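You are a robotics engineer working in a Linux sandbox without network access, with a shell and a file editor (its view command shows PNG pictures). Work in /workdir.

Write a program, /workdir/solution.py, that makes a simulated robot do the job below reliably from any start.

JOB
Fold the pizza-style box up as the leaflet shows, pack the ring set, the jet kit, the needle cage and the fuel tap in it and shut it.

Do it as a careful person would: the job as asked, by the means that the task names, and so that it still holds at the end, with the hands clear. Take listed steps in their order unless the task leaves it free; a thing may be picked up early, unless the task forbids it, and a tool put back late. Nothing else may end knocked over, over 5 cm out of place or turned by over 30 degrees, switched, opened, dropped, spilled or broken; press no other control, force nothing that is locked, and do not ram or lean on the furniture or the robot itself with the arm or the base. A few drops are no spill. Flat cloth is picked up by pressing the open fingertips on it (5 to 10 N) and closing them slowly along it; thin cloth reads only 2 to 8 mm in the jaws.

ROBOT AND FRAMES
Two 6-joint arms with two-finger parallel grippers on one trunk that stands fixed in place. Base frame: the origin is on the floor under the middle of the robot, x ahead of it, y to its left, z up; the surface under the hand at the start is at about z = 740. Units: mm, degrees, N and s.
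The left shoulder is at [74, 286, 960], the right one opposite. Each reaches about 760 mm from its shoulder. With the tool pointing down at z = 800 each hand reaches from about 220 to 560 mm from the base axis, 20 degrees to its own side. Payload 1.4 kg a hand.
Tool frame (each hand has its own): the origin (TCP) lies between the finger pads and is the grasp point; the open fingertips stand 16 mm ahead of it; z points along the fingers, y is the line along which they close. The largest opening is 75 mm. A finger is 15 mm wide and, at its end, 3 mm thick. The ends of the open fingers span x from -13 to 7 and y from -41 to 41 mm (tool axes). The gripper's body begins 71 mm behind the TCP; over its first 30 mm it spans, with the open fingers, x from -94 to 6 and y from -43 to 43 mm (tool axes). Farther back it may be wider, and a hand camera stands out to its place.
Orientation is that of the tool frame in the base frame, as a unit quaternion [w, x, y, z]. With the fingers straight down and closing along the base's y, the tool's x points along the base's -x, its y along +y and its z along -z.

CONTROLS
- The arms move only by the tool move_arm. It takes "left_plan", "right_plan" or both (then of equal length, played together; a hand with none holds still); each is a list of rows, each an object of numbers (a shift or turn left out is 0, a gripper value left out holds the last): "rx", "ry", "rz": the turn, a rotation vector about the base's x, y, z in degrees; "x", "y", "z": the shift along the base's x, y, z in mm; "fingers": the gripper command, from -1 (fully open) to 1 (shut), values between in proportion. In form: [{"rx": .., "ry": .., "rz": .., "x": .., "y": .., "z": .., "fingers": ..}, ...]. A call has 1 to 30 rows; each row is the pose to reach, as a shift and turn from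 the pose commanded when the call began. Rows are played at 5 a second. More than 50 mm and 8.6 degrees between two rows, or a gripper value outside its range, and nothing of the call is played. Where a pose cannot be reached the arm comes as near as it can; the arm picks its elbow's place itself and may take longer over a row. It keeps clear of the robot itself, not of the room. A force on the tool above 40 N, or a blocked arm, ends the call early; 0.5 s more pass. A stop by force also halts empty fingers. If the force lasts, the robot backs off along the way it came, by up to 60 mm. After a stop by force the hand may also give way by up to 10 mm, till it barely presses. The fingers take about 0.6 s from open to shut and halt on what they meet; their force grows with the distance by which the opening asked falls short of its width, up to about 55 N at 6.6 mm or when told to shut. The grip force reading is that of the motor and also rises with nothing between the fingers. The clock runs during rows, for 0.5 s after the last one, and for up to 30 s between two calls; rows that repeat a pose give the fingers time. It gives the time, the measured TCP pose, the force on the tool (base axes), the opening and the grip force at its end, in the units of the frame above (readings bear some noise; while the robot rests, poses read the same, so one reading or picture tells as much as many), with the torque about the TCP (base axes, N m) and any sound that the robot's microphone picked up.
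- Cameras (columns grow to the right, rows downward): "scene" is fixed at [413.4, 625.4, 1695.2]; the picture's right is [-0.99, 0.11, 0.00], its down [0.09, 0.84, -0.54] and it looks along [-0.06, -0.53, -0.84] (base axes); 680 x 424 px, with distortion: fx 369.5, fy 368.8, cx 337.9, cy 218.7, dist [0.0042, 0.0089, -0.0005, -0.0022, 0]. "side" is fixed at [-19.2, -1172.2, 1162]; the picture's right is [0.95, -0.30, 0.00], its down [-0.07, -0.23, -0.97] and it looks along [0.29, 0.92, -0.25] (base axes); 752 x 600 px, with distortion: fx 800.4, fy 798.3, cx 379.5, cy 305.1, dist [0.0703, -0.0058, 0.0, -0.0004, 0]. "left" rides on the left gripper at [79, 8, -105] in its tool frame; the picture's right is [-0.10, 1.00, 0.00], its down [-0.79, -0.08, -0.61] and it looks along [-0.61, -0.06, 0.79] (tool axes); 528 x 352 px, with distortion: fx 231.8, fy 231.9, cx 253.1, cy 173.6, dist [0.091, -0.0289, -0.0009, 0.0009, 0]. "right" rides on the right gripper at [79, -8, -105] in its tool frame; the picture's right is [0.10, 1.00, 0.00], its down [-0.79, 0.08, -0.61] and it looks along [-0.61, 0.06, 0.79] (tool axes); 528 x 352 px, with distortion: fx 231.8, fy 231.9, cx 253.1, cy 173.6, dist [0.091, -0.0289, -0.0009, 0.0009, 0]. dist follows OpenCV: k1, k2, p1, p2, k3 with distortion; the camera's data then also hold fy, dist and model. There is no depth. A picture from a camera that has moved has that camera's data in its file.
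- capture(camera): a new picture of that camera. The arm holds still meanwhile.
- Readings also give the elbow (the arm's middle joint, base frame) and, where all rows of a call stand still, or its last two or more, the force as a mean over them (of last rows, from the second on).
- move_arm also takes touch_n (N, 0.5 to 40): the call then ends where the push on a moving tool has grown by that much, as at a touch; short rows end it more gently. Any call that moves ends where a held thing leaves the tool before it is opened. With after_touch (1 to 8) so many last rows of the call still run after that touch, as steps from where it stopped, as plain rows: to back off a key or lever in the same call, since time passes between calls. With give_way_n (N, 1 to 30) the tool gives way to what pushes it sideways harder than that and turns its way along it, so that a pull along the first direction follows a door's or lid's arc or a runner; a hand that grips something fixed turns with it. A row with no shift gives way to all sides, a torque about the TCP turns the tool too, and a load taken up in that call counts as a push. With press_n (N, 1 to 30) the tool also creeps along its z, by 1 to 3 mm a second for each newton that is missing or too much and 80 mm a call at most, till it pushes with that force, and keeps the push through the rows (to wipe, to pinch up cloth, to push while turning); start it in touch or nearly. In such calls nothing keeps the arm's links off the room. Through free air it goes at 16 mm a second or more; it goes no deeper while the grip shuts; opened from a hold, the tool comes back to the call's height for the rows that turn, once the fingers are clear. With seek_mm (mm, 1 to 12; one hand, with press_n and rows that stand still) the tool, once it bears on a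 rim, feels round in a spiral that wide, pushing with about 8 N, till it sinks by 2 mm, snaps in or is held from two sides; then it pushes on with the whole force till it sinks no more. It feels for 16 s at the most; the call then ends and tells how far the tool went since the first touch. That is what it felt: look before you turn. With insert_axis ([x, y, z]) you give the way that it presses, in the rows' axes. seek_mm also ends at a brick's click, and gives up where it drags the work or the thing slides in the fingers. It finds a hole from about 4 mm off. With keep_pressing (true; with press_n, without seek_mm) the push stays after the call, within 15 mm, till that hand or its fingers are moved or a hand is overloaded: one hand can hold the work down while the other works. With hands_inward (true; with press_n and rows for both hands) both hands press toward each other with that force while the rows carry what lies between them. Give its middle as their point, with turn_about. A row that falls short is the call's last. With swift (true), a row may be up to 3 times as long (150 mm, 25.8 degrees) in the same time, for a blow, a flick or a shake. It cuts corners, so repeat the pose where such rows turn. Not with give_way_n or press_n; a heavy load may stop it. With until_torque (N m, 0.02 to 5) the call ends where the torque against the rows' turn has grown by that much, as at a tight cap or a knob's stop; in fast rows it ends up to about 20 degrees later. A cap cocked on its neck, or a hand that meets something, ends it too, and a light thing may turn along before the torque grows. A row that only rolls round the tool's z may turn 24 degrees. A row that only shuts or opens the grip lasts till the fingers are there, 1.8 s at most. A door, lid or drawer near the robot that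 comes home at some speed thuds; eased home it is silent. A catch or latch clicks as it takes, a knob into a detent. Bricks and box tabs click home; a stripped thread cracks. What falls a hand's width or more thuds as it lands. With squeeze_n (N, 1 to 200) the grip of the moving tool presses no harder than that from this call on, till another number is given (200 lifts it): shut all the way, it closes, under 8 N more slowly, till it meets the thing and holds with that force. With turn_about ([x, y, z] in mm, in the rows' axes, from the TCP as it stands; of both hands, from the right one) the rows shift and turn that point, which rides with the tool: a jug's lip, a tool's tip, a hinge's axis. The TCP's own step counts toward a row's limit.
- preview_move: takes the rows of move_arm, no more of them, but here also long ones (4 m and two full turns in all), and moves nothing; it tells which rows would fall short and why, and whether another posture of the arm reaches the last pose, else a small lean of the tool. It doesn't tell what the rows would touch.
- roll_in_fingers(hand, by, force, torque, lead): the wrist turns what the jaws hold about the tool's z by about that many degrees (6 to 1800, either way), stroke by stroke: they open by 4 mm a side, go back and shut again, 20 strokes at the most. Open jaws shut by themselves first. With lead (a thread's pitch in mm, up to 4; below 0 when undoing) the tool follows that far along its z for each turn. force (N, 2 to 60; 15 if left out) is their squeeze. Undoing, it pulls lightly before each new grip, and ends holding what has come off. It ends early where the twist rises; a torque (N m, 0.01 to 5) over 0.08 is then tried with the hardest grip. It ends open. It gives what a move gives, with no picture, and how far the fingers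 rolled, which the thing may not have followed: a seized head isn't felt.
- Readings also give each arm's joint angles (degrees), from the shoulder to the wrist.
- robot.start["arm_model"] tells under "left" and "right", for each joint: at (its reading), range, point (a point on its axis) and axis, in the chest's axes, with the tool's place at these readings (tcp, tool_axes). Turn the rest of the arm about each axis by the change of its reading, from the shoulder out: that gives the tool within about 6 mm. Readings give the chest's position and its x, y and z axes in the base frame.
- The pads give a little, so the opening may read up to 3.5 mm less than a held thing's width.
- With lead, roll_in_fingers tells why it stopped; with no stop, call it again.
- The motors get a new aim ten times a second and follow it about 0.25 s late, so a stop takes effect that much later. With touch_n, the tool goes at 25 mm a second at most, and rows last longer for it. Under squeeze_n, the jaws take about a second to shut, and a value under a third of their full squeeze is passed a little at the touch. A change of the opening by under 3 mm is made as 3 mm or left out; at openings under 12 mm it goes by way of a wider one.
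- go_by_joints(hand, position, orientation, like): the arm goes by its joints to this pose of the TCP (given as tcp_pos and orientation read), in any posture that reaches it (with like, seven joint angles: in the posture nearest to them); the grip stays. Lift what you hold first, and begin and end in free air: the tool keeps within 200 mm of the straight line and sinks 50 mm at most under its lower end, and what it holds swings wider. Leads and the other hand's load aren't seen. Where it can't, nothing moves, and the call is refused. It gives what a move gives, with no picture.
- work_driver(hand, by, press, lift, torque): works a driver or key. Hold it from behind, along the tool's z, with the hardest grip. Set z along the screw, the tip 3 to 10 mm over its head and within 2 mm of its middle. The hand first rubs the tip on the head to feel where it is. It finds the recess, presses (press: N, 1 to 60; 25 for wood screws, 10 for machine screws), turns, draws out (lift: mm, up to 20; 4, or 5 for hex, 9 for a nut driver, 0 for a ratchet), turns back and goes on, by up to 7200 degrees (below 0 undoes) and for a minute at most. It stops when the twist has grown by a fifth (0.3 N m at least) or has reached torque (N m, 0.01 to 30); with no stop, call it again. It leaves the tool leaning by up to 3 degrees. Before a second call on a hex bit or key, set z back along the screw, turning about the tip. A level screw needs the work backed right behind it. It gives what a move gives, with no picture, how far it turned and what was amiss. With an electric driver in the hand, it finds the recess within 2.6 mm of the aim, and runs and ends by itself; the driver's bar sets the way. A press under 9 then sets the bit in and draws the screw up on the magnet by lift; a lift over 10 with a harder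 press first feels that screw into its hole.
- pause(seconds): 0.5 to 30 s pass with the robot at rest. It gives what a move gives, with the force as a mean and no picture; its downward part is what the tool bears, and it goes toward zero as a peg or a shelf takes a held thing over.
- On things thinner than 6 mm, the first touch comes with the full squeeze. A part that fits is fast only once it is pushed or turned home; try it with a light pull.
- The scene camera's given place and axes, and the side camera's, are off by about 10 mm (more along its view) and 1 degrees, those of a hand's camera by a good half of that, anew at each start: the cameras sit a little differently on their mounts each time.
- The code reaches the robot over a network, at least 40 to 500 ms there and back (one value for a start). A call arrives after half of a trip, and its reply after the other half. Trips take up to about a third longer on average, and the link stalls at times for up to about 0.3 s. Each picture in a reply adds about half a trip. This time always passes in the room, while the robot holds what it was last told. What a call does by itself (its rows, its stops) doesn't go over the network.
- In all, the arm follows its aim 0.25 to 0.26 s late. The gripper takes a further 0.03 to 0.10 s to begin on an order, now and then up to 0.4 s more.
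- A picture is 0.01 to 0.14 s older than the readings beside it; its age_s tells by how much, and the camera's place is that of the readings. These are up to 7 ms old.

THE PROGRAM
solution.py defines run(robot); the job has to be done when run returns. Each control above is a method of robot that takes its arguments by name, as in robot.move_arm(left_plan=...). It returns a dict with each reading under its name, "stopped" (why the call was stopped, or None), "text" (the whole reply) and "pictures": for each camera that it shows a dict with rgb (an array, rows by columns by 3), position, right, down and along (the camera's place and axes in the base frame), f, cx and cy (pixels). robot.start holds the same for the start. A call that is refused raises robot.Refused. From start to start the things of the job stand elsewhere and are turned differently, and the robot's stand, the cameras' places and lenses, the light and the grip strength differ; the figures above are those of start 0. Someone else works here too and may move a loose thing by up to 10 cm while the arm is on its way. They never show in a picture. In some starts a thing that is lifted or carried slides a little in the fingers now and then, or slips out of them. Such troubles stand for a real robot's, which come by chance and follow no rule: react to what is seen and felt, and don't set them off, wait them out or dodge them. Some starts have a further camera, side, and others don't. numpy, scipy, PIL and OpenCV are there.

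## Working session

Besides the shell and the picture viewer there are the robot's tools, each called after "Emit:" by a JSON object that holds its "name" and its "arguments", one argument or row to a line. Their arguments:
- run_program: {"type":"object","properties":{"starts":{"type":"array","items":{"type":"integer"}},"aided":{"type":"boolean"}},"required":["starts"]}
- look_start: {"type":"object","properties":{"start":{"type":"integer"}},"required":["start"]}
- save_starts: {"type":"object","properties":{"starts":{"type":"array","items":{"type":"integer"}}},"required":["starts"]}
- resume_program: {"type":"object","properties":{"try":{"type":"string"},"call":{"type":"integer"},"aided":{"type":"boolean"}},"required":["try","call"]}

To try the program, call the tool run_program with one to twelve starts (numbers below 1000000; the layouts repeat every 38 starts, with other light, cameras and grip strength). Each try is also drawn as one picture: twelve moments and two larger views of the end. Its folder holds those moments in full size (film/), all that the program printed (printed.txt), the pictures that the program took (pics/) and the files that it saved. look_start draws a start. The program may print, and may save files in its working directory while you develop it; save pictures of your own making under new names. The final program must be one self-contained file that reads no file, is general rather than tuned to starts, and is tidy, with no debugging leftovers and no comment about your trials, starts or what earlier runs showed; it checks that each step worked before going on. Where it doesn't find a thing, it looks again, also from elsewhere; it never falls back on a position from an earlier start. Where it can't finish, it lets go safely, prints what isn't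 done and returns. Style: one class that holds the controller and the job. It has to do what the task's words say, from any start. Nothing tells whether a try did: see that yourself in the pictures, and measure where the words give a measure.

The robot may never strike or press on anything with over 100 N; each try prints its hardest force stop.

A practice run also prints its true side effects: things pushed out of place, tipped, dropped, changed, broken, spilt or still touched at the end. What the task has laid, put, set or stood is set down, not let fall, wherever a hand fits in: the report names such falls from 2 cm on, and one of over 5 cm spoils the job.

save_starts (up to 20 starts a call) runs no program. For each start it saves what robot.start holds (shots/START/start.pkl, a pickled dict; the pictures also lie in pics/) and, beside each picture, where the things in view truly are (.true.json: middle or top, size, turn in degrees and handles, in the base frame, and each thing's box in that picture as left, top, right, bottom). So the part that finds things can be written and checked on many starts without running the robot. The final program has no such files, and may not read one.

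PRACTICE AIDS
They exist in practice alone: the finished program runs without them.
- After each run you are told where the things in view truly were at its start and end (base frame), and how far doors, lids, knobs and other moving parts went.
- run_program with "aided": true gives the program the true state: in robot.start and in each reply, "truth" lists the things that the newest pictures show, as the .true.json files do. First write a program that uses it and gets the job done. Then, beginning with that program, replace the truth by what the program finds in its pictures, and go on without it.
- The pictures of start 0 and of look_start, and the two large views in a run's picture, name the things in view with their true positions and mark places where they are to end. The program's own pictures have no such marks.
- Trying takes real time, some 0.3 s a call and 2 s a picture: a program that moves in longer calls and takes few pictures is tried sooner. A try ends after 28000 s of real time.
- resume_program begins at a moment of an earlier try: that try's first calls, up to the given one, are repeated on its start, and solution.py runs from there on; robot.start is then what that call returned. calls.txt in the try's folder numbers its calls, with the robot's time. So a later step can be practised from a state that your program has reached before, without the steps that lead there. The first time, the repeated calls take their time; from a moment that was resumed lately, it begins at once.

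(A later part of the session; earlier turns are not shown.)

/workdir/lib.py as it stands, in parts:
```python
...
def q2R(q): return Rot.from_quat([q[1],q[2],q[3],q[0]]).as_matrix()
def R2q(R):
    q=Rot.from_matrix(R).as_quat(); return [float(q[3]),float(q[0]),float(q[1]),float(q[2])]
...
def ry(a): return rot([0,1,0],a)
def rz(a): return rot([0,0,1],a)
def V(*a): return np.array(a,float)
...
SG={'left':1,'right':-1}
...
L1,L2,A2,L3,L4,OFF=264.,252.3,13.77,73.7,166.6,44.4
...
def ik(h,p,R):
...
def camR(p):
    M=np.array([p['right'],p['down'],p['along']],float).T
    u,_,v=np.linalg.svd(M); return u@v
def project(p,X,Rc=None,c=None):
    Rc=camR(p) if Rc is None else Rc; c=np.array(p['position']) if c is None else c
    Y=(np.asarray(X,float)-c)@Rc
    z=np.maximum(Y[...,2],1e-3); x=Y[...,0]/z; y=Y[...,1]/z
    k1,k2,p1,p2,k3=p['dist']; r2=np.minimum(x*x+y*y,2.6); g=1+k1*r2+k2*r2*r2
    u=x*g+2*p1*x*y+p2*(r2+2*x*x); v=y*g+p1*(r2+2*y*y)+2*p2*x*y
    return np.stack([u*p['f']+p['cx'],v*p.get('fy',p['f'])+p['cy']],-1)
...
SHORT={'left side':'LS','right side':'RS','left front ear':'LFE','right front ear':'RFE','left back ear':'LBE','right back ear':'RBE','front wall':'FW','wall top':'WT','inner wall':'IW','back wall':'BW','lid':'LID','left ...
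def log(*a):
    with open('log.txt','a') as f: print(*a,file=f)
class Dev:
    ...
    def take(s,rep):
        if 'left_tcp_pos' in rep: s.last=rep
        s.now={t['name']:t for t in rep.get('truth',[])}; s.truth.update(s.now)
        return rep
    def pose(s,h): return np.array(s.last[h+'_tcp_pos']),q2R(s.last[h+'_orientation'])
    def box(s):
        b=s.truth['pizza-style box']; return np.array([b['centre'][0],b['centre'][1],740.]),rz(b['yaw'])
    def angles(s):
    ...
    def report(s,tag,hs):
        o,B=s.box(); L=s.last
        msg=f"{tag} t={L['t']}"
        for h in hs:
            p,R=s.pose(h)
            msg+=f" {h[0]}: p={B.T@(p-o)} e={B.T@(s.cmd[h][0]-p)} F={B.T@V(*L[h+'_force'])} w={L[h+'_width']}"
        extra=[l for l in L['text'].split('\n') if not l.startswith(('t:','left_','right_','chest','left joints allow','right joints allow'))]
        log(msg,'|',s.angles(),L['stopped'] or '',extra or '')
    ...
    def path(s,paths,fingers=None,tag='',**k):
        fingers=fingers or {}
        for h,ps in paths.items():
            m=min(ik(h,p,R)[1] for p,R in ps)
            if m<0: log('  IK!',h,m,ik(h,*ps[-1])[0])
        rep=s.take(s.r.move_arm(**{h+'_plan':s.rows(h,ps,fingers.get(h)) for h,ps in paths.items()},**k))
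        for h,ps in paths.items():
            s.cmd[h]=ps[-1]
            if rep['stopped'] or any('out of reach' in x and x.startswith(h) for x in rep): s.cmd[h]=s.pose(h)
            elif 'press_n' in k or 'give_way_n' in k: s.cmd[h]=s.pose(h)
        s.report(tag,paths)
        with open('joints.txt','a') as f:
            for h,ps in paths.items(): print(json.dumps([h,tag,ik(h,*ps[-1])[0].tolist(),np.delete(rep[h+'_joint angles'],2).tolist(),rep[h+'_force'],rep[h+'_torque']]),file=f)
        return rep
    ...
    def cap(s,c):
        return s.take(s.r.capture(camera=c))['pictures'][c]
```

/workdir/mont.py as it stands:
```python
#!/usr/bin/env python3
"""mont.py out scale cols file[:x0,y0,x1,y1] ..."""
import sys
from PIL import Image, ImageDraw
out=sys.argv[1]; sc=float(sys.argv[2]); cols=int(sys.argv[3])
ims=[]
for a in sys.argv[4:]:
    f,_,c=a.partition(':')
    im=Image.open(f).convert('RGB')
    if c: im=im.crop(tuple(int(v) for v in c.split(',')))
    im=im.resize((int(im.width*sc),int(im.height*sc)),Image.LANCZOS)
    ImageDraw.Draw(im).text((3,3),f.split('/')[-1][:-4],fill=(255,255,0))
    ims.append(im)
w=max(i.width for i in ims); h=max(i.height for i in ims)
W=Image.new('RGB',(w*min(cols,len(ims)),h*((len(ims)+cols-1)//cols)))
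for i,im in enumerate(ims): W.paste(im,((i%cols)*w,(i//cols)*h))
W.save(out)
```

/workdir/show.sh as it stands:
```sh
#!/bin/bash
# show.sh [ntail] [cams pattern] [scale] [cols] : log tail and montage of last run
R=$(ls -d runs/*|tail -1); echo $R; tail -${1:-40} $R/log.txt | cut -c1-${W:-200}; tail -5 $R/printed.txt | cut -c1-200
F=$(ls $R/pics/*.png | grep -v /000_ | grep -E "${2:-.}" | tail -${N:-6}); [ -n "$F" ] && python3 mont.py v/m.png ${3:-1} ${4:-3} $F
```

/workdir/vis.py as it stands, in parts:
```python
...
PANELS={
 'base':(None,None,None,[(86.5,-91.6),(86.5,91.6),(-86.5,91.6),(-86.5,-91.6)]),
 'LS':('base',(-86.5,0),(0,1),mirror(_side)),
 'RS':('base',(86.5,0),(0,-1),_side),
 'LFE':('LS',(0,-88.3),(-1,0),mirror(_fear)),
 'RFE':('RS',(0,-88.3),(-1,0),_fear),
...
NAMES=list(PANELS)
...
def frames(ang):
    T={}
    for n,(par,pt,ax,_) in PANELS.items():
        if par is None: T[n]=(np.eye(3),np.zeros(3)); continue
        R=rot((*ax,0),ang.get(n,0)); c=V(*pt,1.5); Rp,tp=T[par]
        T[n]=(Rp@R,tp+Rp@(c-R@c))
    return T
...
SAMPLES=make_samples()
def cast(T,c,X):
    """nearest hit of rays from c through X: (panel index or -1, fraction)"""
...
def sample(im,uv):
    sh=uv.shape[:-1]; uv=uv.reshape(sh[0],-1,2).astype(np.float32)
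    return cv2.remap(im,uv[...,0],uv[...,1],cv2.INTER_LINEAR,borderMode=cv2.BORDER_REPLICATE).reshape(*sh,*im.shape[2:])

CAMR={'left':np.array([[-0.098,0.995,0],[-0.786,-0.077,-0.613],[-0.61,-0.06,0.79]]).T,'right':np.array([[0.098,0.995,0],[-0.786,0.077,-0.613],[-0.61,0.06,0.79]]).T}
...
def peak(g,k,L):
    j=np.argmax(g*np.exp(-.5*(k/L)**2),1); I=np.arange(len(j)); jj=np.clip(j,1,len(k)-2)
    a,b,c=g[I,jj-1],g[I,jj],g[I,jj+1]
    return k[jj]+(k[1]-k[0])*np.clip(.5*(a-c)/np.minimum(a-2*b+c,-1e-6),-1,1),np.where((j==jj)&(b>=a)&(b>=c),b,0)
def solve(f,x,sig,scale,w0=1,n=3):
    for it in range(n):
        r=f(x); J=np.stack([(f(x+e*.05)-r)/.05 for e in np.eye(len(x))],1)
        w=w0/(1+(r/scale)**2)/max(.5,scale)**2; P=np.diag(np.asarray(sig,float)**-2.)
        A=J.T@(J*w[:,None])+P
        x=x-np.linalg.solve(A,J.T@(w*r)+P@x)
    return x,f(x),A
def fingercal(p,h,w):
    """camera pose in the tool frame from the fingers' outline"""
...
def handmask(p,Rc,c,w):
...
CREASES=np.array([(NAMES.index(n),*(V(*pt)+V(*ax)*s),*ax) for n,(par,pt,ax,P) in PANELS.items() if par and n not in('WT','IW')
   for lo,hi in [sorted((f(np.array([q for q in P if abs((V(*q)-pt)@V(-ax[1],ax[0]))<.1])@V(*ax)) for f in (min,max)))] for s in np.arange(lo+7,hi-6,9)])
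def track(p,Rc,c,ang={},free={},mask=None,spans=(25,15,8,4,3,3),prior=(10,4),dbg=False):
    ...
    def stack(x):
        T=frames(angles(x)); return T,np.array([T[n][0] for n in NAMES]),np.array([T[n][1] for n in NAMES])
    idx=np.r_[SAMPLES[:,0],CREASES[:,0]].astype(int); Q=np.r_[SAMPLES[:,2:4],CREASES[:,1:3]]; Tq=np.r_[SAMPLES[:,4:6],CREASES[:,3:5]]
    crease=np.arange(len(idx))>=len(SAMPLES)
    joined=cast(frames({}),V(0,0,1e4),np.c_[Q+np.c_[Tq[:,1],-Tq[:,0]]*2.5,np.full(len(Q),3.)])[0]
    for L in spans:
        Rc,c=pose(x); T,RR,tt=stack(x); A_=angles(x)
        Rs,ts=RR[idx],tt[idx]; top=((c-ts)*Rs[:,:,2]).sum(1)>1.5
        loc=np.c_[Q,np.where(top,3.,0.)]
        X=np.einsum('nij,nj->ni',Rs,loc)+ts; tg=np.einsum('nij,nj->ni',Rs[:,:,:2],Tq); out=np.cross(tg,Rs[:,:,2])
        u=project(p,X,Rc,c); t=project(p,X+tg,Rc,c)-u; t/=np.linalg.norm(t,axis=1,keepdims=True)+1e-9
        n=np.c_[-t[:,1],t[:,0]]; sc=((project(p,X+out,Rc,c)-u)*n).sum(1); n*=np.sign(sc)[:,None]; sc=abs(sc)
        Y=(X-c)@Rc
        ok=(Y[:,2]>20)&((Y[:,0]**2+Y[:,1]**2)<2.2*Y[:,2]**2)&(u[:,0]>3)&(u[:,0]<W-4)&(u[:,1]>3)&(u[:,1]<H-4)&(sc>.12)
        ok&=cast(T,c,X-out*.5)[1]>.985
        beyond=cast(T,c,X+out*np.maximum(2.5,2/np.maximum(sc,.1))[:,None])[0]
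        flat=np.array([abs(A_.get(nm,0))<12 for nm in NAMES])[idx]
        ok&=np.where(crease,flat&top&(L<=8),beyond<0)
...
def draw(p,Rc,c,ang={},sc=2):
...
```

```bash
cd /workdir; cat t_id3.py; python3 t_id3.py 2>&1 | tail -40; cat t_id2.py | head -40
```

```text
from vis import *
exec(open('t_id2.py').read().split("D=pickle")[0])
rows=[json.loads(l) for r in ('006_start3','007_start7','005_start0') for l in open(f'runs/{r}/joints.txt')]
rows=[r for r in rows if r[1] in('slide','up','go') and np.abs(V(*r[2])-r[3]).max()<12]
rows=rows[:50]
e=np.radians([V(*r[2])-r[3] for r in rows]); 
for name,tau in (('full',np.array([-jac(r[0],V(*r[3])).T@np.r_[r[4],r[5]] for r in rows])),('F only',np.array([-jac(r[0],V(*r[3]))[:3].T@np.r_[r[4]] for r in rows]))):
  for j in range(6):
    a,b=np.polyfit(e[:,j],tau[:,j],1); print(name,j+1,round(a,1),round(b,2),np.std(tau[:,j]-a*e[:,j]-b).round(2),np.std(tau[:,j]).round(2))
for r in rows[8:22]: print(V(*r[2])-r[3],r[4],r[5],np.round(-jac(r[0],V(*r[3])).T@np.r_[r[4],r[5]],2).tolist())
full 1 58.2 -0.04 0.43 1.04
full 2 39.4 -0.39 0.91 1.5
full 3 55.7 -0.15 0.66 1.14
full 4 11.6 -0.42 0.8 0.87
full 5 10.8 0.21 0.33 0.51
full 6 3.7 -0.13 0.17 0.18
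F only 1 56.1 -0.1 0.42 1.0
F only 2 41.2 -0.4 0.93 1.56
F only 3 58.1 -0.12 0.67 1.18
F only 4 9.5 -0.45 0.81 0.86
F only 5 10.3 0.25 0.48 0.6
F only 6 2.9 -0.11 0.17 0.18
[-1.3  1.8 -0.7 -1.1 -0.1 -1.4] [-7.6, 4.0, 5.9] [0.06, -0.35, 0.07] [-0.87, 0.36, -2.16, -1.78, -0.01, -0.28]
[-2.1  1.9 -0.7 -2.   0.6 -1.7] [-10.4, 1.6, 6.7] [0.12, -0.63, 0.02] [-2.1, 0.8, -1.76, -1.61, 0.26, -0.39]
[-2.8  2.2 -1.  -2.7  1.5 -2. ] [-12.3, 0.7, 8.8] [0.17, -0.73, -0.09] [-2.85, 1.37, -1.6, -1.76, 0.39, -0.36]
[-2.6  1.4 -0.9 -2.   1.7 -1.9] [-11.4, -1.0, 5.6] [0.16, -0.71, -0.05] [-2.98, 0.8, -1.26, -1.22, 0.62, -0.41]
[-2.6  0.6 -0.9 -1.4  1.9 -1.7] [-9.5, -1.2, 3.8] [0.19, -0.67, -0.12] [-2.64, 0.47, -1.05, -0.93, 0.5, -0.28]
[-2.6  0.  -1.  -0.8  2.2 -1.6] [-8.2, -1.8, 1.0] [0.15, -0.65, -0.12] [-2.47, -0.1, -0.92, -0.53, 0.57, -0.27]
[-2.7 -0.7 -1.2 -0.1  2.6 -1.5] [-8.6, -4.0, -2.1] [0.19, -0.63, -0.14] [-3.07, -0.76, -0.76, -0.1, 0.97, -0.31]
[-2.5 -1.2 -1.3  0.3  3.4 -1.3] [-8.1, -3.7, -2.8] [0.13, -0.47, -0.17] [-2.9, -1.01, -0.91, -0.12, 1.08, -0.26]
[-2.2 -1.6 -1.4  0.5  4.5 -1.3] [-7.3, -4.0, -5.2] [0.07, -0.35, -0.13] [-2.74, -1.63, -1.02, 0.09, 1.24, -0.29]
[-2.  -2.1 -1.7  0.6  5.2 -1.6] [-7.1, -3.2, -6.2] [0.03, -0.16, -0.02] [-2.38, -2.12, -1.49, -0.09, 1.35, -0.37]
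[-1.8 -2.4 -2.   0.4  5.7 -1.8] [-7.5, -3.3, -8.7] [0.02, -0.12, 0.0] [-2.45, -2.92, -1.95, -0.05, 1.54, -0.42]
[-2.  -2.9 -2.4  0.5  6.2 -2.2] [-7.2, -2.4, -10.6] [0.01, -0.12, 0.02] [-2.15, -3.58, -2.45, -0.08, 1.49, -0.43]
[-2.1 -3.1 -2.7  0.3  6.5 -2.4] [-7.6, -2.8, -10.7] [0.02, -0.15, 0.06] [-2.27, -3.58, -2.44, -0.04, 1.55, -0.49]
[-0.9 -1.6 -2.   0.5  1.9 -0.9] [-1.8, 0.9, -5.2] [0.06, 0.21, 0.05] [-0.11, -2.12, -1.74, -0.44, 0.52, -0.13]
from vis import *
import pickle
def jac(h,q):
    p,R,_=fk(h,q); J=np.zeros((6,6))
    for j in range(6):
        p2,R2,_=fk(h,q+np.eye(6)[j]*.01); J[:3,j]=(p2-p)/1000/np.radians(.01); J[3:,j]=Rot.from_matrix(R2@R.T).as_rotvec()/np.radians(.01)
    return J
D=pickle.load(open('runs/008_start28/ident.pkl','rb'))
for k in range(4):
    E=D[k*22:k*22+22]; h=E[0]['h']
    e=np.array([x['cmd']-ik(h,*x['pose'])[0] for x in E]); tau=np.array([-jac(h,x['q']).T@np.r_[x['F'],x['T']] for x in E])
    mv=np.diff([x['q'] for x in E],axis=0,prepend=[E[0]['q']])
    print(h,E[0]['q'],'late motion',np.abs([x['q']-x['q1'] for x in E]).max(0))
    for j in range(6):
        a,b=np.polyfit(np.radians(e[:,j]),tau[:,j],1); s=np.std(tau[:,j]-a*np.radians(e[:,j])-b)
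        P,N=e[mv[:,j]>.25,j],e[mv[:,j]<-.25,j]
        print('  J%d kp %.0f off %.2f res %.2f | err up %.2f+-%.2f down %.2f+-%.2f | tau up %.2f down %.2f'%(j+1,a,b,s,P.mean(),P.std(),N.mean(),N.std(),tau[mv[:,j]>.25,j].mean(),tau[mv[:,j]<-.25,j].mean()))
```

```bash
cd /workdir; cat > core.py <<'E'
from vis import *
import pickle,time
HANDS=('left','right')
BOX=np.arange(6); ARM={'left':np.arange(6,15),'right':np.arange(15,24)}; CAM={'scene':np.arange(24,30),'side':np.arange(30,36)}
ANG={n:36+i for i,n in enumerate(NAMES[1:])}; NX=50
FRIC=V(.25,1.29,.75,.7,.53,.55); BIAS=V(0,-.26,0,-.1,0,0); KP=V(62,62,62,10,10,6)
def rv(v): return Rot.from_rotvec(np.radians(v)).as_matrix()
def vr(R): return Rot.from_matrix(R).as_rotvec(degrees=True)
def _r(i,a):
    c,s=np.cos(np.radians(a)),np.sin(np.radians(a))
    return np.array([[[1,0,0],[0,c,-s],[0,s,c]],[[c,0,s],[0,1,0],[-s,0,c]],[[c,-s,0],[s,c,0],[0,0,1]]][i])
rx=lambda a:_r(0,a); ry=lambda a:_r(1,a); rz=lambda a:_r(2,a)
import lib; lib.rx,lib.ry,lib.rz=rx,ry,rz
def chain(h,q):
    s=SG[h]; R=rz(-s*q[0]); o=V(60,300*s,960); a=o+R@V(20,0,0); b=a+R@ry(q[1])@V(0,0,L1); c=b+R@ry(q[1]+q[2]-A2)@V(0,0,L2)
    y=R[:,1]; R=R@ry(q[1]+q[2]+q[3]); d=c+R@V(0,0,L3); x=R[:,0]; R=R@rx(s*(90-q[4]))@rz(-s*q[5])
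    return d+R@V(OFF,0,L4),R,np.array([o,a,b,c,d,d]),np.array([V(0,0,-s),y,y,y,-s*x,-s*R[:,2]])
def lineage(n): return [] if n=='base' else [n]+lineage(PANELS[n][0])
MOVES=np.array([[m in lineage(n) for m in NAMES[1:]] for n in NAMES])
class Core:
    def __init__(s,robot):
        s.r=robot; s.truth={}; s.take(robot.start); s.cmd={h:s.read(h) for h in HANDS}; s.n=0
        s.x=np.zeros(NX); sig=np.r_[30,30,.3,.05,.05,8,np.tile([1.2,1.5,1.5,2.5,2.5,2.5,2,2,2],2),np.tile([10,10,10,1,1,1],2),np.full(14,.2)]
        s.P=np.diag(sig**2); s.x[2]=740
        s.mount={h:(CAMR[h],V(79,8*SG[h],-105)) for h in HANDS}; s.bias={h:BIAS.copy() for h in HANDS}; s.way={h:np.zeros(6) for h in HANDS}
        s.aim={h:s.q(h) for h in HANDS}; s.load={h:np.zeros(3) for h in HANDS}
    def take(s,rep):
        if 'left_tcp_pos' in rep: s.last=rep
        s.now={t['name']:t for t in rep.get('truth',[])}; s.truth.update(s.now)
        return rep
    def tang(s,t=None):
        t=t or s.truth; return {v:t['pizza-style box '+k]['now'] for k,v in SHORT.items() if 'pizza-style box '+k in t}
    def usetruth(s,box=True):
        b=s.truth['pizza-style box']
        if box: s.x[[0,1,5]]=b['centre'][0],b['centre'][1],b['yaw']; s.P[[0,1,5],:]=0; s.P[:,[0,1,5]]=0; s.P[[0,1,5],[0,1,5]]=.25
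        for k,v in s.tang().items(): s.x[ANG[k]]=v
    def read(s,h): return np.array(s.last[h+'_tcp_pos']),q2R(s.last[h+'_orientation'])
    def q(s,h): return ik(h,*s.read(h))[0]
    def box(s,x=None):
        x=s.x if x is None else x; return x[:3].copy(),rz(x[5])@ry(x[4])@rx(x[3])
    def angles(s,x=None): return {n:(s.x if x is None else x)[i] for n,i in ANG.items()}
    def world(s,h,q=None,x=None):
        e=(s.x if x is None else x)[ARM[h]]; p,R,pts,ax=chain(h,(s.q(h) if q is None else q)+e[:6]); return p+e[6:],R,pts+e[6:],ax
    def pose(s,h,q=None):
        o,B=s.box(); p,R=s.world(h,q)[:2]; return B.T@(p-o),B.T@R
    def goal(s,h): return s.pose(h,s.aim[h])
    def joints(s,h,p,R):
        o,B=s.box(); e=s.x[ARM[h]]; return ik(h,o+B@p-e[6:],B@R)[0]-e[:6]
    def loosen(s,idx,sig): s.P[idx,idx]+=np.square(sig)
    def play(s,plans,fingers={},tag='',load={},hold=2,**k):
        """plans: joint paths (as read)"""
        n=max(len(v) for v in plans.values()); cmds={}; q0={h:s.q(h) for h in plans}
        for h,qs in plans.items():
            qs=list(qs)+[qs[-1]]*(n+hold-len(qs)); prev=q0[h]; out=[]; F0=s.load[h]; s.load[h]=np.array(load.get(h,F0),float)
            for i,q in enumerate(qs):
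                d=q-prev
                if i<len(plans[h]): s.way[h]=np.where(abs(d)>.04,np.sign(d),0 if i==0 else s.way[h])
                prev=q; p,R,pts,ax=chain(h,q); F=s.box()[1]@(F0+(s.load[h]-F0)*min(1,(i+1)/n))
                c=q+s.bias[h]+FRIC*s.way[h]+np.degrees(np.cross(ax,p-pts)@F/1000/KP)
                m=ik(h,*chain(h,c)[:2])[1]
                if m<0 and i==len(qs)-1: log('  IK!',h,c)
                out.append(chain(h,c)[:2])
            cmds[h]=out; s.aim[h]=qs[-1]
        fine={h:[] for h in plans}
        for i in range(n+hold):
            pr={h:(cmds[h][i-1] if i else s.cmd[h]) for h in plans}
            m=max(max(np.linalg.norm(cmds[h][i][0]-pr[h][0])/48,np.linalg.norm(vr(cmds[h][i][1]@pr[h][1].T))/8.3) for h in plans); m=int(m)+1
            for h in plans:
                (a,A),(b,B)=pr[h],cmds[h][i]; fine[h]+=[(a+(b-a)*t/m,rv(vr(B@A.T)*t/m)@A) for t in range(1,m+1)]
        for i in range(0,len(fine[h]),30):
            kw={}
            for h in plans:
                p0,R0=s.cmd[h]; kw[h+'_plan']=[dict(zip(('x','y','z','rx','ry','rz'),map(float,np.r_[p-p0,vr(R@R0.T)])),**({'fingers':float(np.clip(1-fingers[h]/37.5,-1,1))} if fingers.get(h) is not None else {})) for p,R in fine[h][i:i+30]]
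            rep=s.take(s.r.move_arm(**kw,**k)); s.n+=1; bad=False
            for h in plans:
                s.cmd[h]=fine[h][i:i+30][-1]
                if rep['stopped'] or any('out of reach' in x and x.startswith(h) for x in rep): s.cmd[h]=s.read(h); bad=True
            if bad: break
        for h in plans:
            d=np.minimum(abs(s.q(h)-q0[h]),30); s.loosen(ARM[h][:6],np.sqrt(d*.004+d*d*.0001)+np.minimum(d,.3)*V(.6,.2,.2,.3,.3,.3))
        s.report(tag,plans); return rep
    def report(s,tag,hs):
        L=s.last; msg=f"{s.n} {tag}"; B=s.box()[1]
        for h in hs:
            p,R=s.pose(h); g,G=s.goal(h); msg+=f" {h[0]}:{p} e{p-g} a{vr(R@G.T)} F{B.T@V(*L[h+'_force'])} w{L[h+'_width']}/{L[h+'_finger_force']}"
        extra=[l for l in L['text'].split('\n') if not l.startswith(('t:','left_','right_','chest','left joints allow','right joints allow'))]
        b=s.truth.get('pizza-style box')
        log(' '.join(msg.split()).replace('[ ','['),'|',*([*b['centre'],b['yaw'],b['tilt']] if b else []),*[f'{k}={v:.0f}' for k,v in s.tang(s.now or {0:0}).items() if abs(v)>.5],L['stopped'] or '',extra or '')
    def line(s,h,p,R,step=30,start=None):
        p0,R0=start or s.goal(h); w=vr(R@R0.T); n=int(max(np.linalg.norm(p-p0)/step,np.linalg.norm(w)/(step/5)))+1
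        return [(p0+(p-p0)*i/n,rv(w*i/n)@R0) for i in range(1,n+1)]
    def path(s,h,poses,w=None,tag='',load=None,**k):
        return s.play({h:[s.joints(h,*P) for P in poses]},{h:w},tag,{} if load is None else {h:load},**k)
    def go(s,h,p,R=None,w=None,step=30,**k):
        return s.path(h,s.line(h,np.array(p,float),s.goal(h)[1] if R is None else R,step),w,**k)
    def settle(s,h,p,R,tol=1.,n=3):
        for i in range(n):
            if np.linalg.norm(s.pose(h)[0]-p)<tol: break
            e=s.aim[h]-s.q(h); s.bias[h]+=np.clip(e,-1,1)*.6*(abs(e)>.05)
            s.path(h,[(p,R)],tag=' settle')
    def cap(s,c):
        s.n+=1; return s.take(s.r.capture(camera=c))['pictures'][c]
    def view(s,cam,pic,x):
        """camera pose in the world and the twists (state, axis, point or None) that move it"""
        if cam in HANDS:
            p,R,pts,ax=s.world(cam,x=x); Rt,ct=s.mount[cam]
            return R@Rt,p+R@ct,list(zip(ARM[cam],[*ax,*np.eye(3)],[*pts,None,None,None]))
        e=x[CAM[cam]]; c=V(*pic['position'])+e[:3]
        return rv(e[3:])@camR(pic),c,list(zip(CAM[cam],[*np.eye(3),*np.eye(3)],[None]*3+[c]*3))
    def look(s,cam,pic=None,spans=(20,12,7,4,3),save=None):
        p=pic or s.cap(cam)
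        mask=handmask(p,*s.mount[cam],s.last[cam+'_width']) if cam in HANDS else None
        rgb=cv2.GaussianBlur(p['rgb'].astype(np.float32),(0,0),0.7); F=1.3*rgb[...,0]-rgb[...,2]; Lum=rgb[...,0]+rgb[...,1]; H,W=F.shape
        idx=np.r_[SAMPLES[:,0],CREASES[:,0]].astype(int); Q=np.r_[SAMPLES[:,2:4],CREASES[:,1:3]]; Tq=np.r_[SAMPLES[:,4:6],CREASES[:,3:5]]
        crease=np.arange(len(idx))>=len(SAMPLES); x=s.x.copy(); Pi=np.linalg.inv(s.P)
        def scene(x):
            o,B=s.box(x); T={n:(B@R,o+B@t) for n,(R,t) in frames(s.angles(x)).items()}
            return T,np.array([T[n][0] for n in NAMES])[idx],np.array([T[n][1] for n in NAMES])[idx]
        for L in spans:
            Rc,c,_=s.view(cam,p,x); T,Rs,ts=scene(x); top=((c-ts)*Rs[:,:,2]).sum(1)>1.5
            loc=np.c_[Q,np.where(top,3.,0.)]
            X=np.einsum('nij,nj->ni',Rs,loc)+ts; tg=np.einsum('nij,nj->ni',Rs[:,:,:2],Tq); out=np.cross(tg,Rs[:,:,2])
            u=project(p,X,Rc,c); t=project(p,X+tg,Rc,c)-u; t/=np.linalg.norm(t,axis=1,keepdims=True)+1e-9
            n=np.c_[-t[:,1],t[:,0]]; sc=((project(p,X+out,Rc,c)-u)*n).sum(1); n*=np.sign(sc)[:,None]; sc=abs(sc); Y=(X-c)@Rc
            ok=(Y[:,2]>20)&((Y[:,0]**2+Y[:,1]**2)<2.2*Y[:,2]**2)&(u[:,0]>3)&(u[:,0]<W-4)&(u[:,1]>3)&(u[:,1]<H-4)&(sc>.12)
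            ok&=cast(T,c,X-out*.5)[1]>.985
            beyond=cast(T,c,X+out*np.maximum(2.5,2/np.maximum(sc,.1))[:,None])[0]
            flat=np.r_[True,abs(x[36:])<12][idx]; ok&=np.where(crease,flat&top&(L<=8),beyond<0)
            k=np.arange(-L-1,L+1.1,.5); pts=u[:,None]+n[:,None]*k[None,:,None]
            prof=sample(F,pts); g=prof[:,:-4]-prof[:,4:]
            seen=1 if mask is None else sample(mask,pts)[:,2:-2]<.5
            d,b=peak(g*seen,k[2:-2],L); good=b>12
            pc=pts[crease][:,2:-2]; o3=n[crease][:,None]*(3*sc[crease])[:,None,None]; ridge=0
            for a in np.linspace(-4,4,5):
                q=pc+t[crease][:,None]*(a*p['f']/Y[crease,2])[:,None,None]
                mid=(sample(Lum,q)*2+sample(Lum,q+o3/3)+sample(Lum,q-o3/3))/4
                ridge=ridge+((sample(Lum,q+o3)+sample(Lum,q-o3))/2/(mid+1)-1)/5
            dc,bc=peak(ridge,k[2:-2],L); d[crease]=dc; good[crease]=(bc>.02)&(bc<.25)
            if mask is not None: good[crease]&=sample(mask,pts[crease]).max(1)<.5; ok&=sample(mask,u[:,None])[:,0]<.5
            expect=ok.sum(); ok&=good; tgt=(u+n*d[:,None])[ok]; n=n[ok]
            for it in range(3):
                Rc,c,tw=s.view(cam,p,x); T,Rs,ts=scene(x); X=np.einsum('nij,nj->ni',Rs[ok],loc[ok])+ts[ok]
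                u=project(p,X,Rc,c); r=((u-tgt)*n).sum(1); G=np.stack([((project(p,X+e*.1,Rc,c)-u)*n).sum(1)*10 for e in np.eye(3)],1)
                J=np.zeros((len(r),NX)); o,B=s.box(x)
                rate=lambda a,pt:G@a if pt is None else (np.cross(a,X-pt)*G).sum(1)*np.pi/180
                for i,a,pt in tw: J[:,i]=-rate(a,pt)
                for i,a,pt in zip(BOX,[*np.eye(3),B[:,0],B[:,1],V(0,0,1)],[None]*3+[o]*3): J[:,i]=rate(a,pt)
                for j,nm in enumerate(NAMES[1:]):
                    R,t=T[nm]; J[:,36+j]=rate(R@V(*PANELS[nm][2],0),t+R@V(*PANELS[nm][1],1.5))*MOVES[idx[ok],j]
                w=np.where(crease[ok],.3,1)/(1+(r*5/L)**2)/max(1.2,L/3)**2
                A=J.T@(J*w[:,None])+Pi; x=x-np.linalg.solve(A,J.T@(w*r)+Pi@(x-s.x))
        before=s.pose(cam)[0] if cam in HANDS else s.x[[0,1,5]]
        s.x=x; s.P=np.linalg.inv(A); s.P=(s.P+s.P.T)/2
        log(f"{s.n}  look {cam} {(abs(r)<1).sum()}/{expect} d{(s.pose(cam)[0] if cam in HANDS else s.x[[0,1,5]])-before} box{s.x[[0,1,5]]}",*[f'{k}={v:.0f}' for k,v in s.angles().items() if abs(v)>1.5])
        if save:
            o,B=s.box(); Rc,c,_=s.view(cam,p,x); cv2.imwrite(f'{save}.png',draw(p,B.T@Rc,B.T@(c-o),s.angles())[...,::-1])
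        return p
    def calibrate(s,h):
        p=s.cap(h); Rt,ct,ql=fingercal(p,h,s.last[h+'_width']); s.mount[h]=Rt,ct; log('cal',h,ct,ql); return p
E
cat > t_ekf.py <<'E'
from core import *
import core
core.log=print
D=pickle.load(open('runs/008_start28/ident.pkl','rb'))
class R: pass
r=R(); r.start={h+'_tcp_pos':D[0]['pose'][0] for h in HANDS}; r.start.update({h+'_orientation':R2q(D[0]['pose'][1]) for h in HANDS})
s=Core(r); o,B=D[0]['box']; s.x[[0,1,5]]=o[0],o[1],34; s.P[[0,1,5],[0,1,5]]=.25
q0=None;t=time.time()
for i,e in enumerate(D):
    h=e['h']; s.last={h+'_tcp_pos':e['pose'][0],h+'_orientation':R2q(e['pose'][1]),h+'_width':e['w']}
    if i%44==0: s.mount[h]=fingercal(e['pic'],h,e['w'])[:2]; q0=s.q(h)
    d=np.minimum(abs(s.q(h)-q0),30); q0=s.q(h); s.loosen(ARM[h][:6],np.sqrt(d*.004+d*d*.0001)+np.minimum(d,.3)*V(.6,.2,.2,.3,.3,.3))
    if i%22<6: s.look(h,e['pic'])
    if i%22==5: print(s.x[ARM[h]],time.time()-t)
E
python3 t_ekf.py
```

```text
0  look left 154/196 d[ 2.2 -2.3 -1.6] box[395.1  23.   33.9]
0  look left 144/197 d[-0.   0.3 -0. ] box[395.1  23.   33.9]
0  look left 150/194 d[-0.4  0.   0. ] box[395.1  23.   33.9]
0  look left 158/213 d[ 0.6 -0.4  0.3] box[395.1  23.   33.8]
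0  look left 163/220 d[-0.7 -0.4  0.1] box[395.1  23.   33.7]
0  look left 165/232 d[ 0.5  0.7 -0. ] box[395.1  23.   33.8]
[ 0.2 -0.7  1.1 -1.9  1.1  0.8 -1.5  0.6 -0.4] 0.622875452041626
0  look left 130/172 d[-2.7  1.7  0.2] box[395.1  23.   33.7]
0  look left 145/179 d[ 0.3  0.8 -0.1] box[395.1  23.   33.7]
0  look left 147/182 d[-0.2 -0.2  0.2] box[395.1  23.   33.6]
0  look left 149/182 d[-0.3 -1.7 -0.1] box[395.1  23.   33.6]
0  look left 142/191 d[0.2 0.3 0. ] box[395.1  23.   33.6]
0  look left 147/198 d[-1.9 -0.  -0.3] box[395.1  23.   33.6]
[ 0.7 -0.6  1.  -1.5  1.1  1.4 -1.9  0.4 -0.4] 1.1610310077667236
0  look right 165/210 d[ 6.4 13.   2.7] box[395.2  23.   33.6]
0  look right 161/204 d[-0.6 -1.3 -0.1] box[395.2  23.   33.6]
0  look right 161/200 d[-0.6  0.7 -0.3] box[395.2  23.   33.6]
0  look right 173/201 d[ 0.8 -2.7  0.4] box[395.2  23.1  33.6]
0  look right 168/201 d[-0.4  0.5 -0.3] box[395.2  23.1  33.6]
0  look right 162/196 d[-0.1 -1.1 -0.1] box[395.2  23.1  33.6]
[ 0.9 -1.   1.4 -3.2 -0.2 -1.2 -2.1 -1.6 -0.9] 1.8100943565368652
0  look right 159/258 d[0.3 5.7 6.6] box[395.3  23.1  33.7]
0  look right 155/249 d[ 0.1 -1.  -0. ] box[395.3  23.1  33.8]
0  look right 149/238 d[0.1 0.6 0.1] box[395.3  23.1  33.7]
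0  look right 148/238 d[ 1.  -0.8  0.6] box[395.3  23.1  33.9]
0  look right 152/235 d[ 0.   0.9 -0.2] box[395.3  23.1  33.9]
0  look right 153/234 d[-0.2  0.1 -0.2] box[395.4  23.1  33.9]
[ 1.5 -1.7  1.2 -3.2  0.2 -1.  -3.3 -0.9 -0.4] 2.3257555961608887
```

```bash
cd /workdir; cat > solution.py <<'E'
import sys; sys.path.insert(0,'/workdir')
from core import *
def run(robot):
    s=Core(robot); s.usetruth(); h='left'
    R0=rz(-90)@DOWN
    s.go(h,(-60,20,110),R0); s.calibrate(h); s.look(h)
    def at(P,R,w): return V(*P)-R@V(0,w/2,16.3)
    R=ry(1.5)@R0; P=V(-65,0,3)
    s.go(h,at(P+V(0,0,25),R,75),R); s.look(h); s.go(h,at(P+V(0,0,8),R,75),R); s.look(h); s.settle(h,at(P+V(0,0,8),R,75),R)
    s.go(h,at(P,R,75),R,tag='down'); s.go(h,at(P,R,75),R,load=(0,0,-7),tag='press'); s.look(h,save='a')
    s.go(h,at(P,R,71),R,w=0,squeeze_n=4,hold=10,tag='squeeze'); s.look(h,save='b')
    for th in (8,16,24,32,40,50,60):
        d=V(22.5+49.5*np.cos(np.radians(th)),49.5*np.sin(np.radians(th))-1.5); R=ry(np.degrees(np.arctan2(d[1],d[0]))+2)@R0
        s.go(h,at(P,R,np.linalg.norm(d)),R,tag=f'th{th}')
    s.cap(h); s.cap('side')
    s.go(h,s.goal(h)[0],w=75,tag='open',hold=4); s.go(h,s.goal(h)[0]+V(0,0,50),load=(0,0,0),tag='away'); s.take(robot.pause(seconds=3)); s.cap(h); s.report('end',[h])
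E
```

```text
(no output)
```

Emit:
{"name": "run_program", "arguments": {
  "starts": [7],
  "aided": true
}}

```text
start 7: the program ran to its end; ended at 37 s after 26 calls; force stops 0; side effects: none; picture: runs/009_start7/film.png
truly, at the start (base frame, mm): pizza-style box middle [380.0, 66.0, 741.0], turned 10.0 degrees; ring set middle [274.0, -379.0, 749.0], turned 7.0 degrees; pizza-style box inside top [379.0, 67.0, 743.0], turned 10.0 degrees; jet kit middle [302.0, -273.0, 750.0], turned 102.0 degrees; needle cage middle [389.0, -245.0, 750.0], turned -100.0 degrees; fuel tap middle [463.0, -367.0, 750.0], turned -101.0 degrees; pizza-style box left side middle [270.0, 47.0, 741.0], turned to 0.0 degrees (shut 90.0, open 0.0); pizza-style box left front ear middle [289.0, -69.0, 741.0], turned to -0.0 degrees (shut 90.0, open 0.0); pizza-style box front wall middle [399.0, -49.0, 741.0], turned to -0.0 degrees (shut 90.0, open 0.0); pizza-style box wall top middle [403.0, -77.0, 741.0], turned to -0.0 degrees (shut 90.0, open 0.0); pizza-style box inner wall middle [408.0, -104.0, 741.0], turned to 0.0 degrees (shut 90.0, open 0.0); pizza-style box left back ear middle [251.0, 161.0, 741.0], turned to 0.0 degrees (shut 90.0, open 0.0); pizza-style box back wall middle [360.0, 180.0, 741.0], turned to -0.0 degrees (shut 90.0, open 0.0); pizza-style box right side middle [489.0, 84.0, 741.0], turned to 0.0 degrees (shut 90.0, open 0.0); pizza-style box right front ear middle [508.0, -32.0, 741.0], turned to -0.0 degrees (shut 90.0, open 0.0); pizza-style box right back ear middle [470.0, 198.0, 741.0], turned to 0.0 degrees (shut 90.0, open 0.0)
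truly, at the end (base frame, mm): pizza-style box middle [369.0, 62.0, 741.0], turned 8.0 degrees; ring set middle [274.0, -379.0, 749.0], turned 7.0 degrees; pizza-style box inside top [369.0, 64.0, 743.0], turned 8.0 degrees; jet kit middle [302.0, -273.0, 750.0], turned 102.0 degrees; needle cage middle [389.0, -245.0, 750.0], turned -100.0 degrees; fuel tap middle [463.0, -367.0, 750.0], turned -101.0 degrees; pizza-style box left side middle [259.0, 46.0, 742.0], turned to 0.1 degrees (shut 90.0, open 0.0); pizza-style box left front ear middle [276.0, -70.0, 742.0], turned to 0.2 degrees (shut 90.0, open 0.0); pizza-style box front wall middle [386.0, -53.0, 742.0], turned to 0.1 degrees (shut 90.0, open 0.0); pizza-style box left back ear middle [242.0, 160.0, 742.0], turned to 0.1 degrees (shut 90.0, open 0.0); pizza-style box back wall middle [352.0, 177.0, 742.0], turned to 0.0 degrees (shut 90.0, open 0.0); pizza-style box wall top middle [390.0, -81.0, 742.0], turned to -0.0 degrees (shut 90.0, open 0.0); pizza-style box right side middle [479.0, 78.0, 742.0], turned to 0.0 degrees (shut 90.0, open 0.0); pizza-style box inner wall middle [394.0, -108.0, 742.0], turned to -0.0 degrees (shut 90.0, open 0.0); pizza-style box right front ear middle [496.0, -38.0, 742.0], turned to 0.1 degrees (shut 90.0, open 0.0); pizza-style box right back ear middle [462.0, 193.0, 742.0], turned to 0.2 degrees (shut 90.0, open 0.0)
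truly, parts that move: pizza-style box left side turns from 90 (shut) to 0 (open) degrees: 0 at the start, 0 to 0.1 on the way, 0.1 at the end; pizza-style box left front ear turns from 90 (shut) to 0 (open) degrees: -0 at the start, -0 to 0.2 on the way, 0.2 at the end; pizza-style box front wall turns from 90 (shut) to 0 (open) degrees: -0 at the start, -0 to 0.1 on the way, 0.1 at the end; pizza-style box wall top turns from 90 (shut) to 0 (open) degrees: -0 at the start, -0 to -0 on the way, -0 at the end; pizza-style box inner wall turns from 90 (shut) to 0 (open) degrees: 0 at the start, 0 to 0 on the way, -0 at the end; pizza-style box left back ear turns from 90 (shut) to 0 (open) degrees: 0 at the start, 0 to 0.1 on the way, 0.1 at the end; pizza-style box back wall turns from 90 (shut) to 0 (open) degrees: -0 at the start, -0 to -0 on the way, 0 at the end; pizza-style box right side turns from 90 (shut) to 0 (open) degrees: 0 at the start, 0 to 0 on the way, 0 at the end
```

```bash
cd /workdir; ./show.sh 40 . 1 3
```

```text
runs/009_start7
1 l:[-60. 18.8 111.5] e[-0. -1.2 1.5] a[0. 0.2 0.1] F[4.5 -7.3 0.5] w75.1/0.0 | 380.0 66.0 741.0 10.0 0  
cal left [  74.4    9.2 -106.3] 0.8658536585365854
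3  look left 125/176 d[ 1.  -0.7  1.4] box[380.   66.    9.9]
4 l:[-103.8 2.1 45.7] e[-1.8 2.1 0.4] a[0.2 -0.2 -0. ] F[1. -0.9 2.2] w75.1/0.0 | 380.0 66.0 741.0 10.0 0  
5  look left 85/124 d[2.4 0.7 0.1] box[380.   66.    9.9]
6 l:[-102.7 1.4 29.2] e[-0.6 1.4 0.9] a[0.4 -0.1 0.1] F[1.9 0.2 1.8] w75.1/0.1 | 380.0 66.0 741.0 10.0 0  
7  look left 69/110 d[0.1 0.3 0.2] box[380.   66.    9.9]
8 settle l:[-101.5 0.2 29. ] e[0.5 0.2 0.7] a[-0.3 0.2 0.2] F[-1.9 1.8 2.2] w75.1/0.1 | 380.0 66.0 741.0 10.0 0  
9 down l:[-102.6 -0.5 21.9] e[-0.5 -0.5 1.6] a[-0.2 -0.2 -0.1] F[0.3 -1.1 4.6] w74.8/0.1 | 380.0 66.0 741.0 10.0 0  
10 press l:[-101.5 0.2 21. ] e[0.5 0.2 0.7] a[-0.1 0.2 0.2] F[-1.9 3.2 11.3] w74.8/0.0 | 380.0 66.0 741.0 10.0 0  
11  look left 72/108 d[-1.1 -0.9  0.8] box[380.   66.    9.9]
12 squeeze l:[-94.9 -1.3 20.7] e[5.1 -1.3 0.4] a[0.2 -1.8 -0.3] F[-3.2 2.8 10.2] w47.6/3.1 | 376.0 64.0 741.0 9.0 0  
13  look left 35/95 d[1.9 1.2 0.3] box[380.   66.    9.9]
14 th8 l:[-89. 0.2 22.5] e[9.8 0.2 -0.6] a[0.3 -2.5 -0.1] F[-3. 4.1 10. ] w37.1/0.1 | 374.0 64.0 741.0 9.0 0  
15 th16 l:[-84.3 -0.6 22.3] e[12.2 -0.6 -4. ] a[-0.2 -2.8 -0.8] F[-2.1 4.2 7. ] w13.3/0.4 | 368.0 62.0 741.0 8.0 0  
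16 th24 l:[-82.7 -0.3 21.2] e[10.9 -0.3 -7.9] a[-0.5 -2.7 -1.1] F[-5. 5.3 5.9] w0.0/25.2 | 364.0 61.0 741.0 8.0 0  
17 th32 l:[-80.7 0.4 21.2] e[9.7 0.4 -10.3] a[-0.6 -2.3 -1.2] F[-6.4 6. 6.4] w0.0/25.0 | 364.0 61.0 741.0 8.0 0  
18 th40 l:[-79. 0.6 21. ] e[7.8 0.6 -12.5] a[-0.5 -2.2 -1.3] F[-5.4 5.5 5.8] w0.0/25.5 | 364.0 61.0 741.0 8.0 0  
19 th50 l:[-77. 0.7 20.6] e[5. 0.7 -14.7] a[-0.7 -1.4 -1.7] F[-8.4 5.8 6.1] w0.0/25.4 | 364.0 61.0 741.0 8.0 0  
20 th60 l:[-74.9 1. 19.6] e[1.8 1. -16.8] a[-0.9 -1.3 -1.5] F[-9.6 6.5 5.4] w0.0/25.3 | 364.0 61.0 741.0 8.0 0  
23 open l:[-90.6 1.3 45.4] e[-13.9 1.3 9. ] a[0.9 4.1 1.2] F[0. -1. 4.] w74.1/0.1 | 366.0 62.0 741.0 8.0 0  
  IK! left [ 35.8  60.8  58.1  92.6  57.6 -53.6]
24 away l:[-72.1 -5.6 69.5] e[4.6 -5.6 -16.9] a[-2.1 -2. -0.3] F[3.6 -3.9 -0.8] w74.8/0.0 | 369.0 62.0 741.0 8.0 0  ['left hand out of reach, approached as far as the arm can: row 2 (row 2: joint 4 at
25 end l:[-72.1 -4.9 69.6] e[4.7 -4.9 -16.8] a[-2. -2.1 -0.2] F[4.1 -4.1 -2. ] w74.8/0.1 | 369.0 62.0 741.0 8.0 0  
```

```bash
cd /workdir; R=runs/009_start7; ls -la --time-style=full-iso $R $R/pics | cut -c30-; python3 mont.py v/m.png 0.75 2 $R/a.png $R/b.png
```

```text
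096 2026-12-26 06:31:36.925168287 +0000 .
096 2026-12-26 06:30:13.237171862 +0000 ..
655 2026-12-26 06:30:39.445170743 +0000 a.png
436 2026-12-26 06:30:50.505170270 +0000 b.png
466 1970-01-01 00:00:00.000000000 +0000 calls.txt
096 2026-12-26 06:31:36.909168288 +0000 film
533 1970-01-01 00:00:00.000000000 +0000 film.png
475 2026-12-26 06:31:27.841168675 +0000 log.txt
096 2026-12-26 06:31:27.832971643 +0000 pics
  0 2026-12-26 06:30:13.773472941 +0000 printed.txt
997 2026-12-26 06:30:13.245801246 +0000 solution.py



96 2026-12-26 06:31:27.832971643 +0000 .
96 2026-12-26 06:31:36.925168287 +0000 ..
74 1970-01-01 00:00:00.000000000 +0000 000_left.json
12 1970-01-01 00:00:00.000000000 +0000 000_left.png
75 1970-01-01 00:00:00.000000000 +0000 000_right.json
45 1970-01-01 00:00:00.000000000 +0000 000_right.png
72 1970-01-01 00:00:00.000000000 +0000 000_scene.json
81 1970-01-01 00:00:00.000000000 +0000 000_scene.png
71 1970-01-01 00:00:00.000000000 +0000 000_side.json
54 1970-01-01 00:00:00.000000000 +0000 000_side.png
75 1970-01-01 00:00:00.000000000 +0000 002_left.json
47 1970-01-01 00:00:00.000000000 +0000 002_left.png
73 1970-01-01 00:00:00.000000000 +0000 003_left.json
83 1970-01-01 00:00:00.000000000 +0000 003_left.png
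75 1970-01-01 00:00:00.000000000 +0000 006_left.json
23 1970-01-01 00:00:00.000000000 +0000 006_left.png
74 1970-01-01 00:00:00.000000000 +0000 008_left.json
86 1970-01-01 00:00:00.000000000 +0000 008_left.png
75 1970-01-01 00:00:00.000000000 +0000 013_left.json
37 1970-01-01 00:00:00.000000000 +0000 013_left.png
72 1970-01-01 00:00:00.000000000 +0000 016_left.json
91 1970-01-01 00:00:00.000000000 +0000 016_left.png
74 1970-01-01 00:00:00.000000000 +0000 026_left.json
27 1970-01-01 00:00:00.000000000 +0000 026_left.png
71 1970-01-01 00:00:00.000000000 +0000 027_side.json
48 1970-01-01 00:00:00.000000000 +0000 027_side.png
76 1970-01-01 00:00:00.000000000 +0000 032_left.json
28 1970-01-01 00:00:00.000000000 +0000 032_left.png
```

View /workdir/v/m.png

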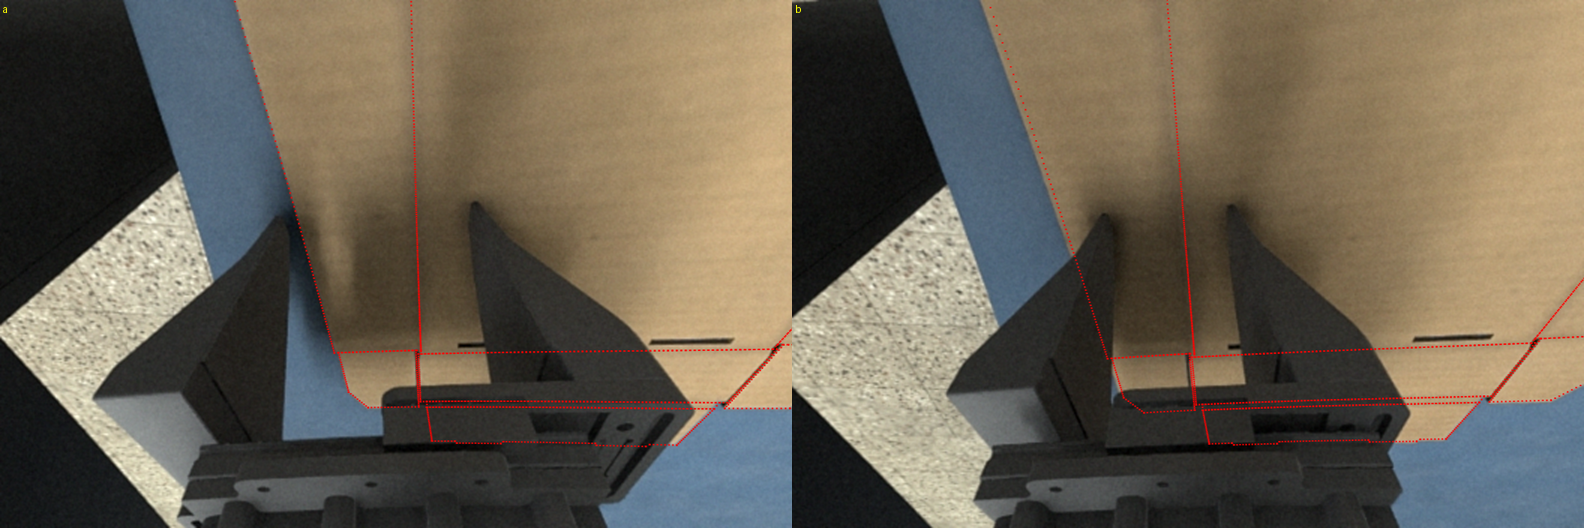

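```bash
cd /workdir; cat > solution.py <<'E'
import sys; sys.path.insert(0,'/workdir')
from core import *
def run(robot):
    s=Core(robot); s.usetruth(); h='left'
    R0=rx(-12)@rz(-90)@DOWN
    s.go(h,(-60,20,110),R0); s.calibrate(h); s.look(h)
    def at(P,R,w): return V(*P)-R@V(0,w/2,16.3)
    for tilt in (-2.3,-4.5):
        s.usetruth()
        R=ry(tilt)@R0; P=V(-65,0,3.5)
        s.go(h,at(P+V(0,0,12),R,75),R,w=75,load=(0,0,0)); s.look(h); s.settle(h,at(P+V(0,0,8),R,75),R)
        s.go(h,at(P,R,75),R,tag='down'); s.go(h,at(P,R,75),R,load=(0,0,-7),tag='press')
        s.go(h,at(P,R,71),R,w=0,squeeze_n=5,hold=10,tag='squeeze')
        if s.last[h+'_width']>60: break
        s.go(h,s.goal(h)[0]+V(0,0,20),load=(0,0,0),tag='away')
    for th in (8,16,24,32,40,50,60):
        d=V(22.5+49.5*np.cos(np.radians(th)),49.5*np.sin(np.radians(th))-1.5); R=ry(np.degrees(np.arctan2(d[1],d[0]))+tilt+1.2)@R0
        s.go(h,at(P,R,np.linalg.norm(d)),R,tag=f'th{th}')
        if s.last[h+'_width']<30: break
    s.cap(h)
    s.go(h,s.goal(h)[0],w=75,tag='open',hold=4); s.go(h,s.goal(h)[0]+V(0,0,30),load=(0,0,0),tag='away'); s.take(robot.pause(seconds=3)); s.report('end',[h])
E
```

```text
(no output)
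```

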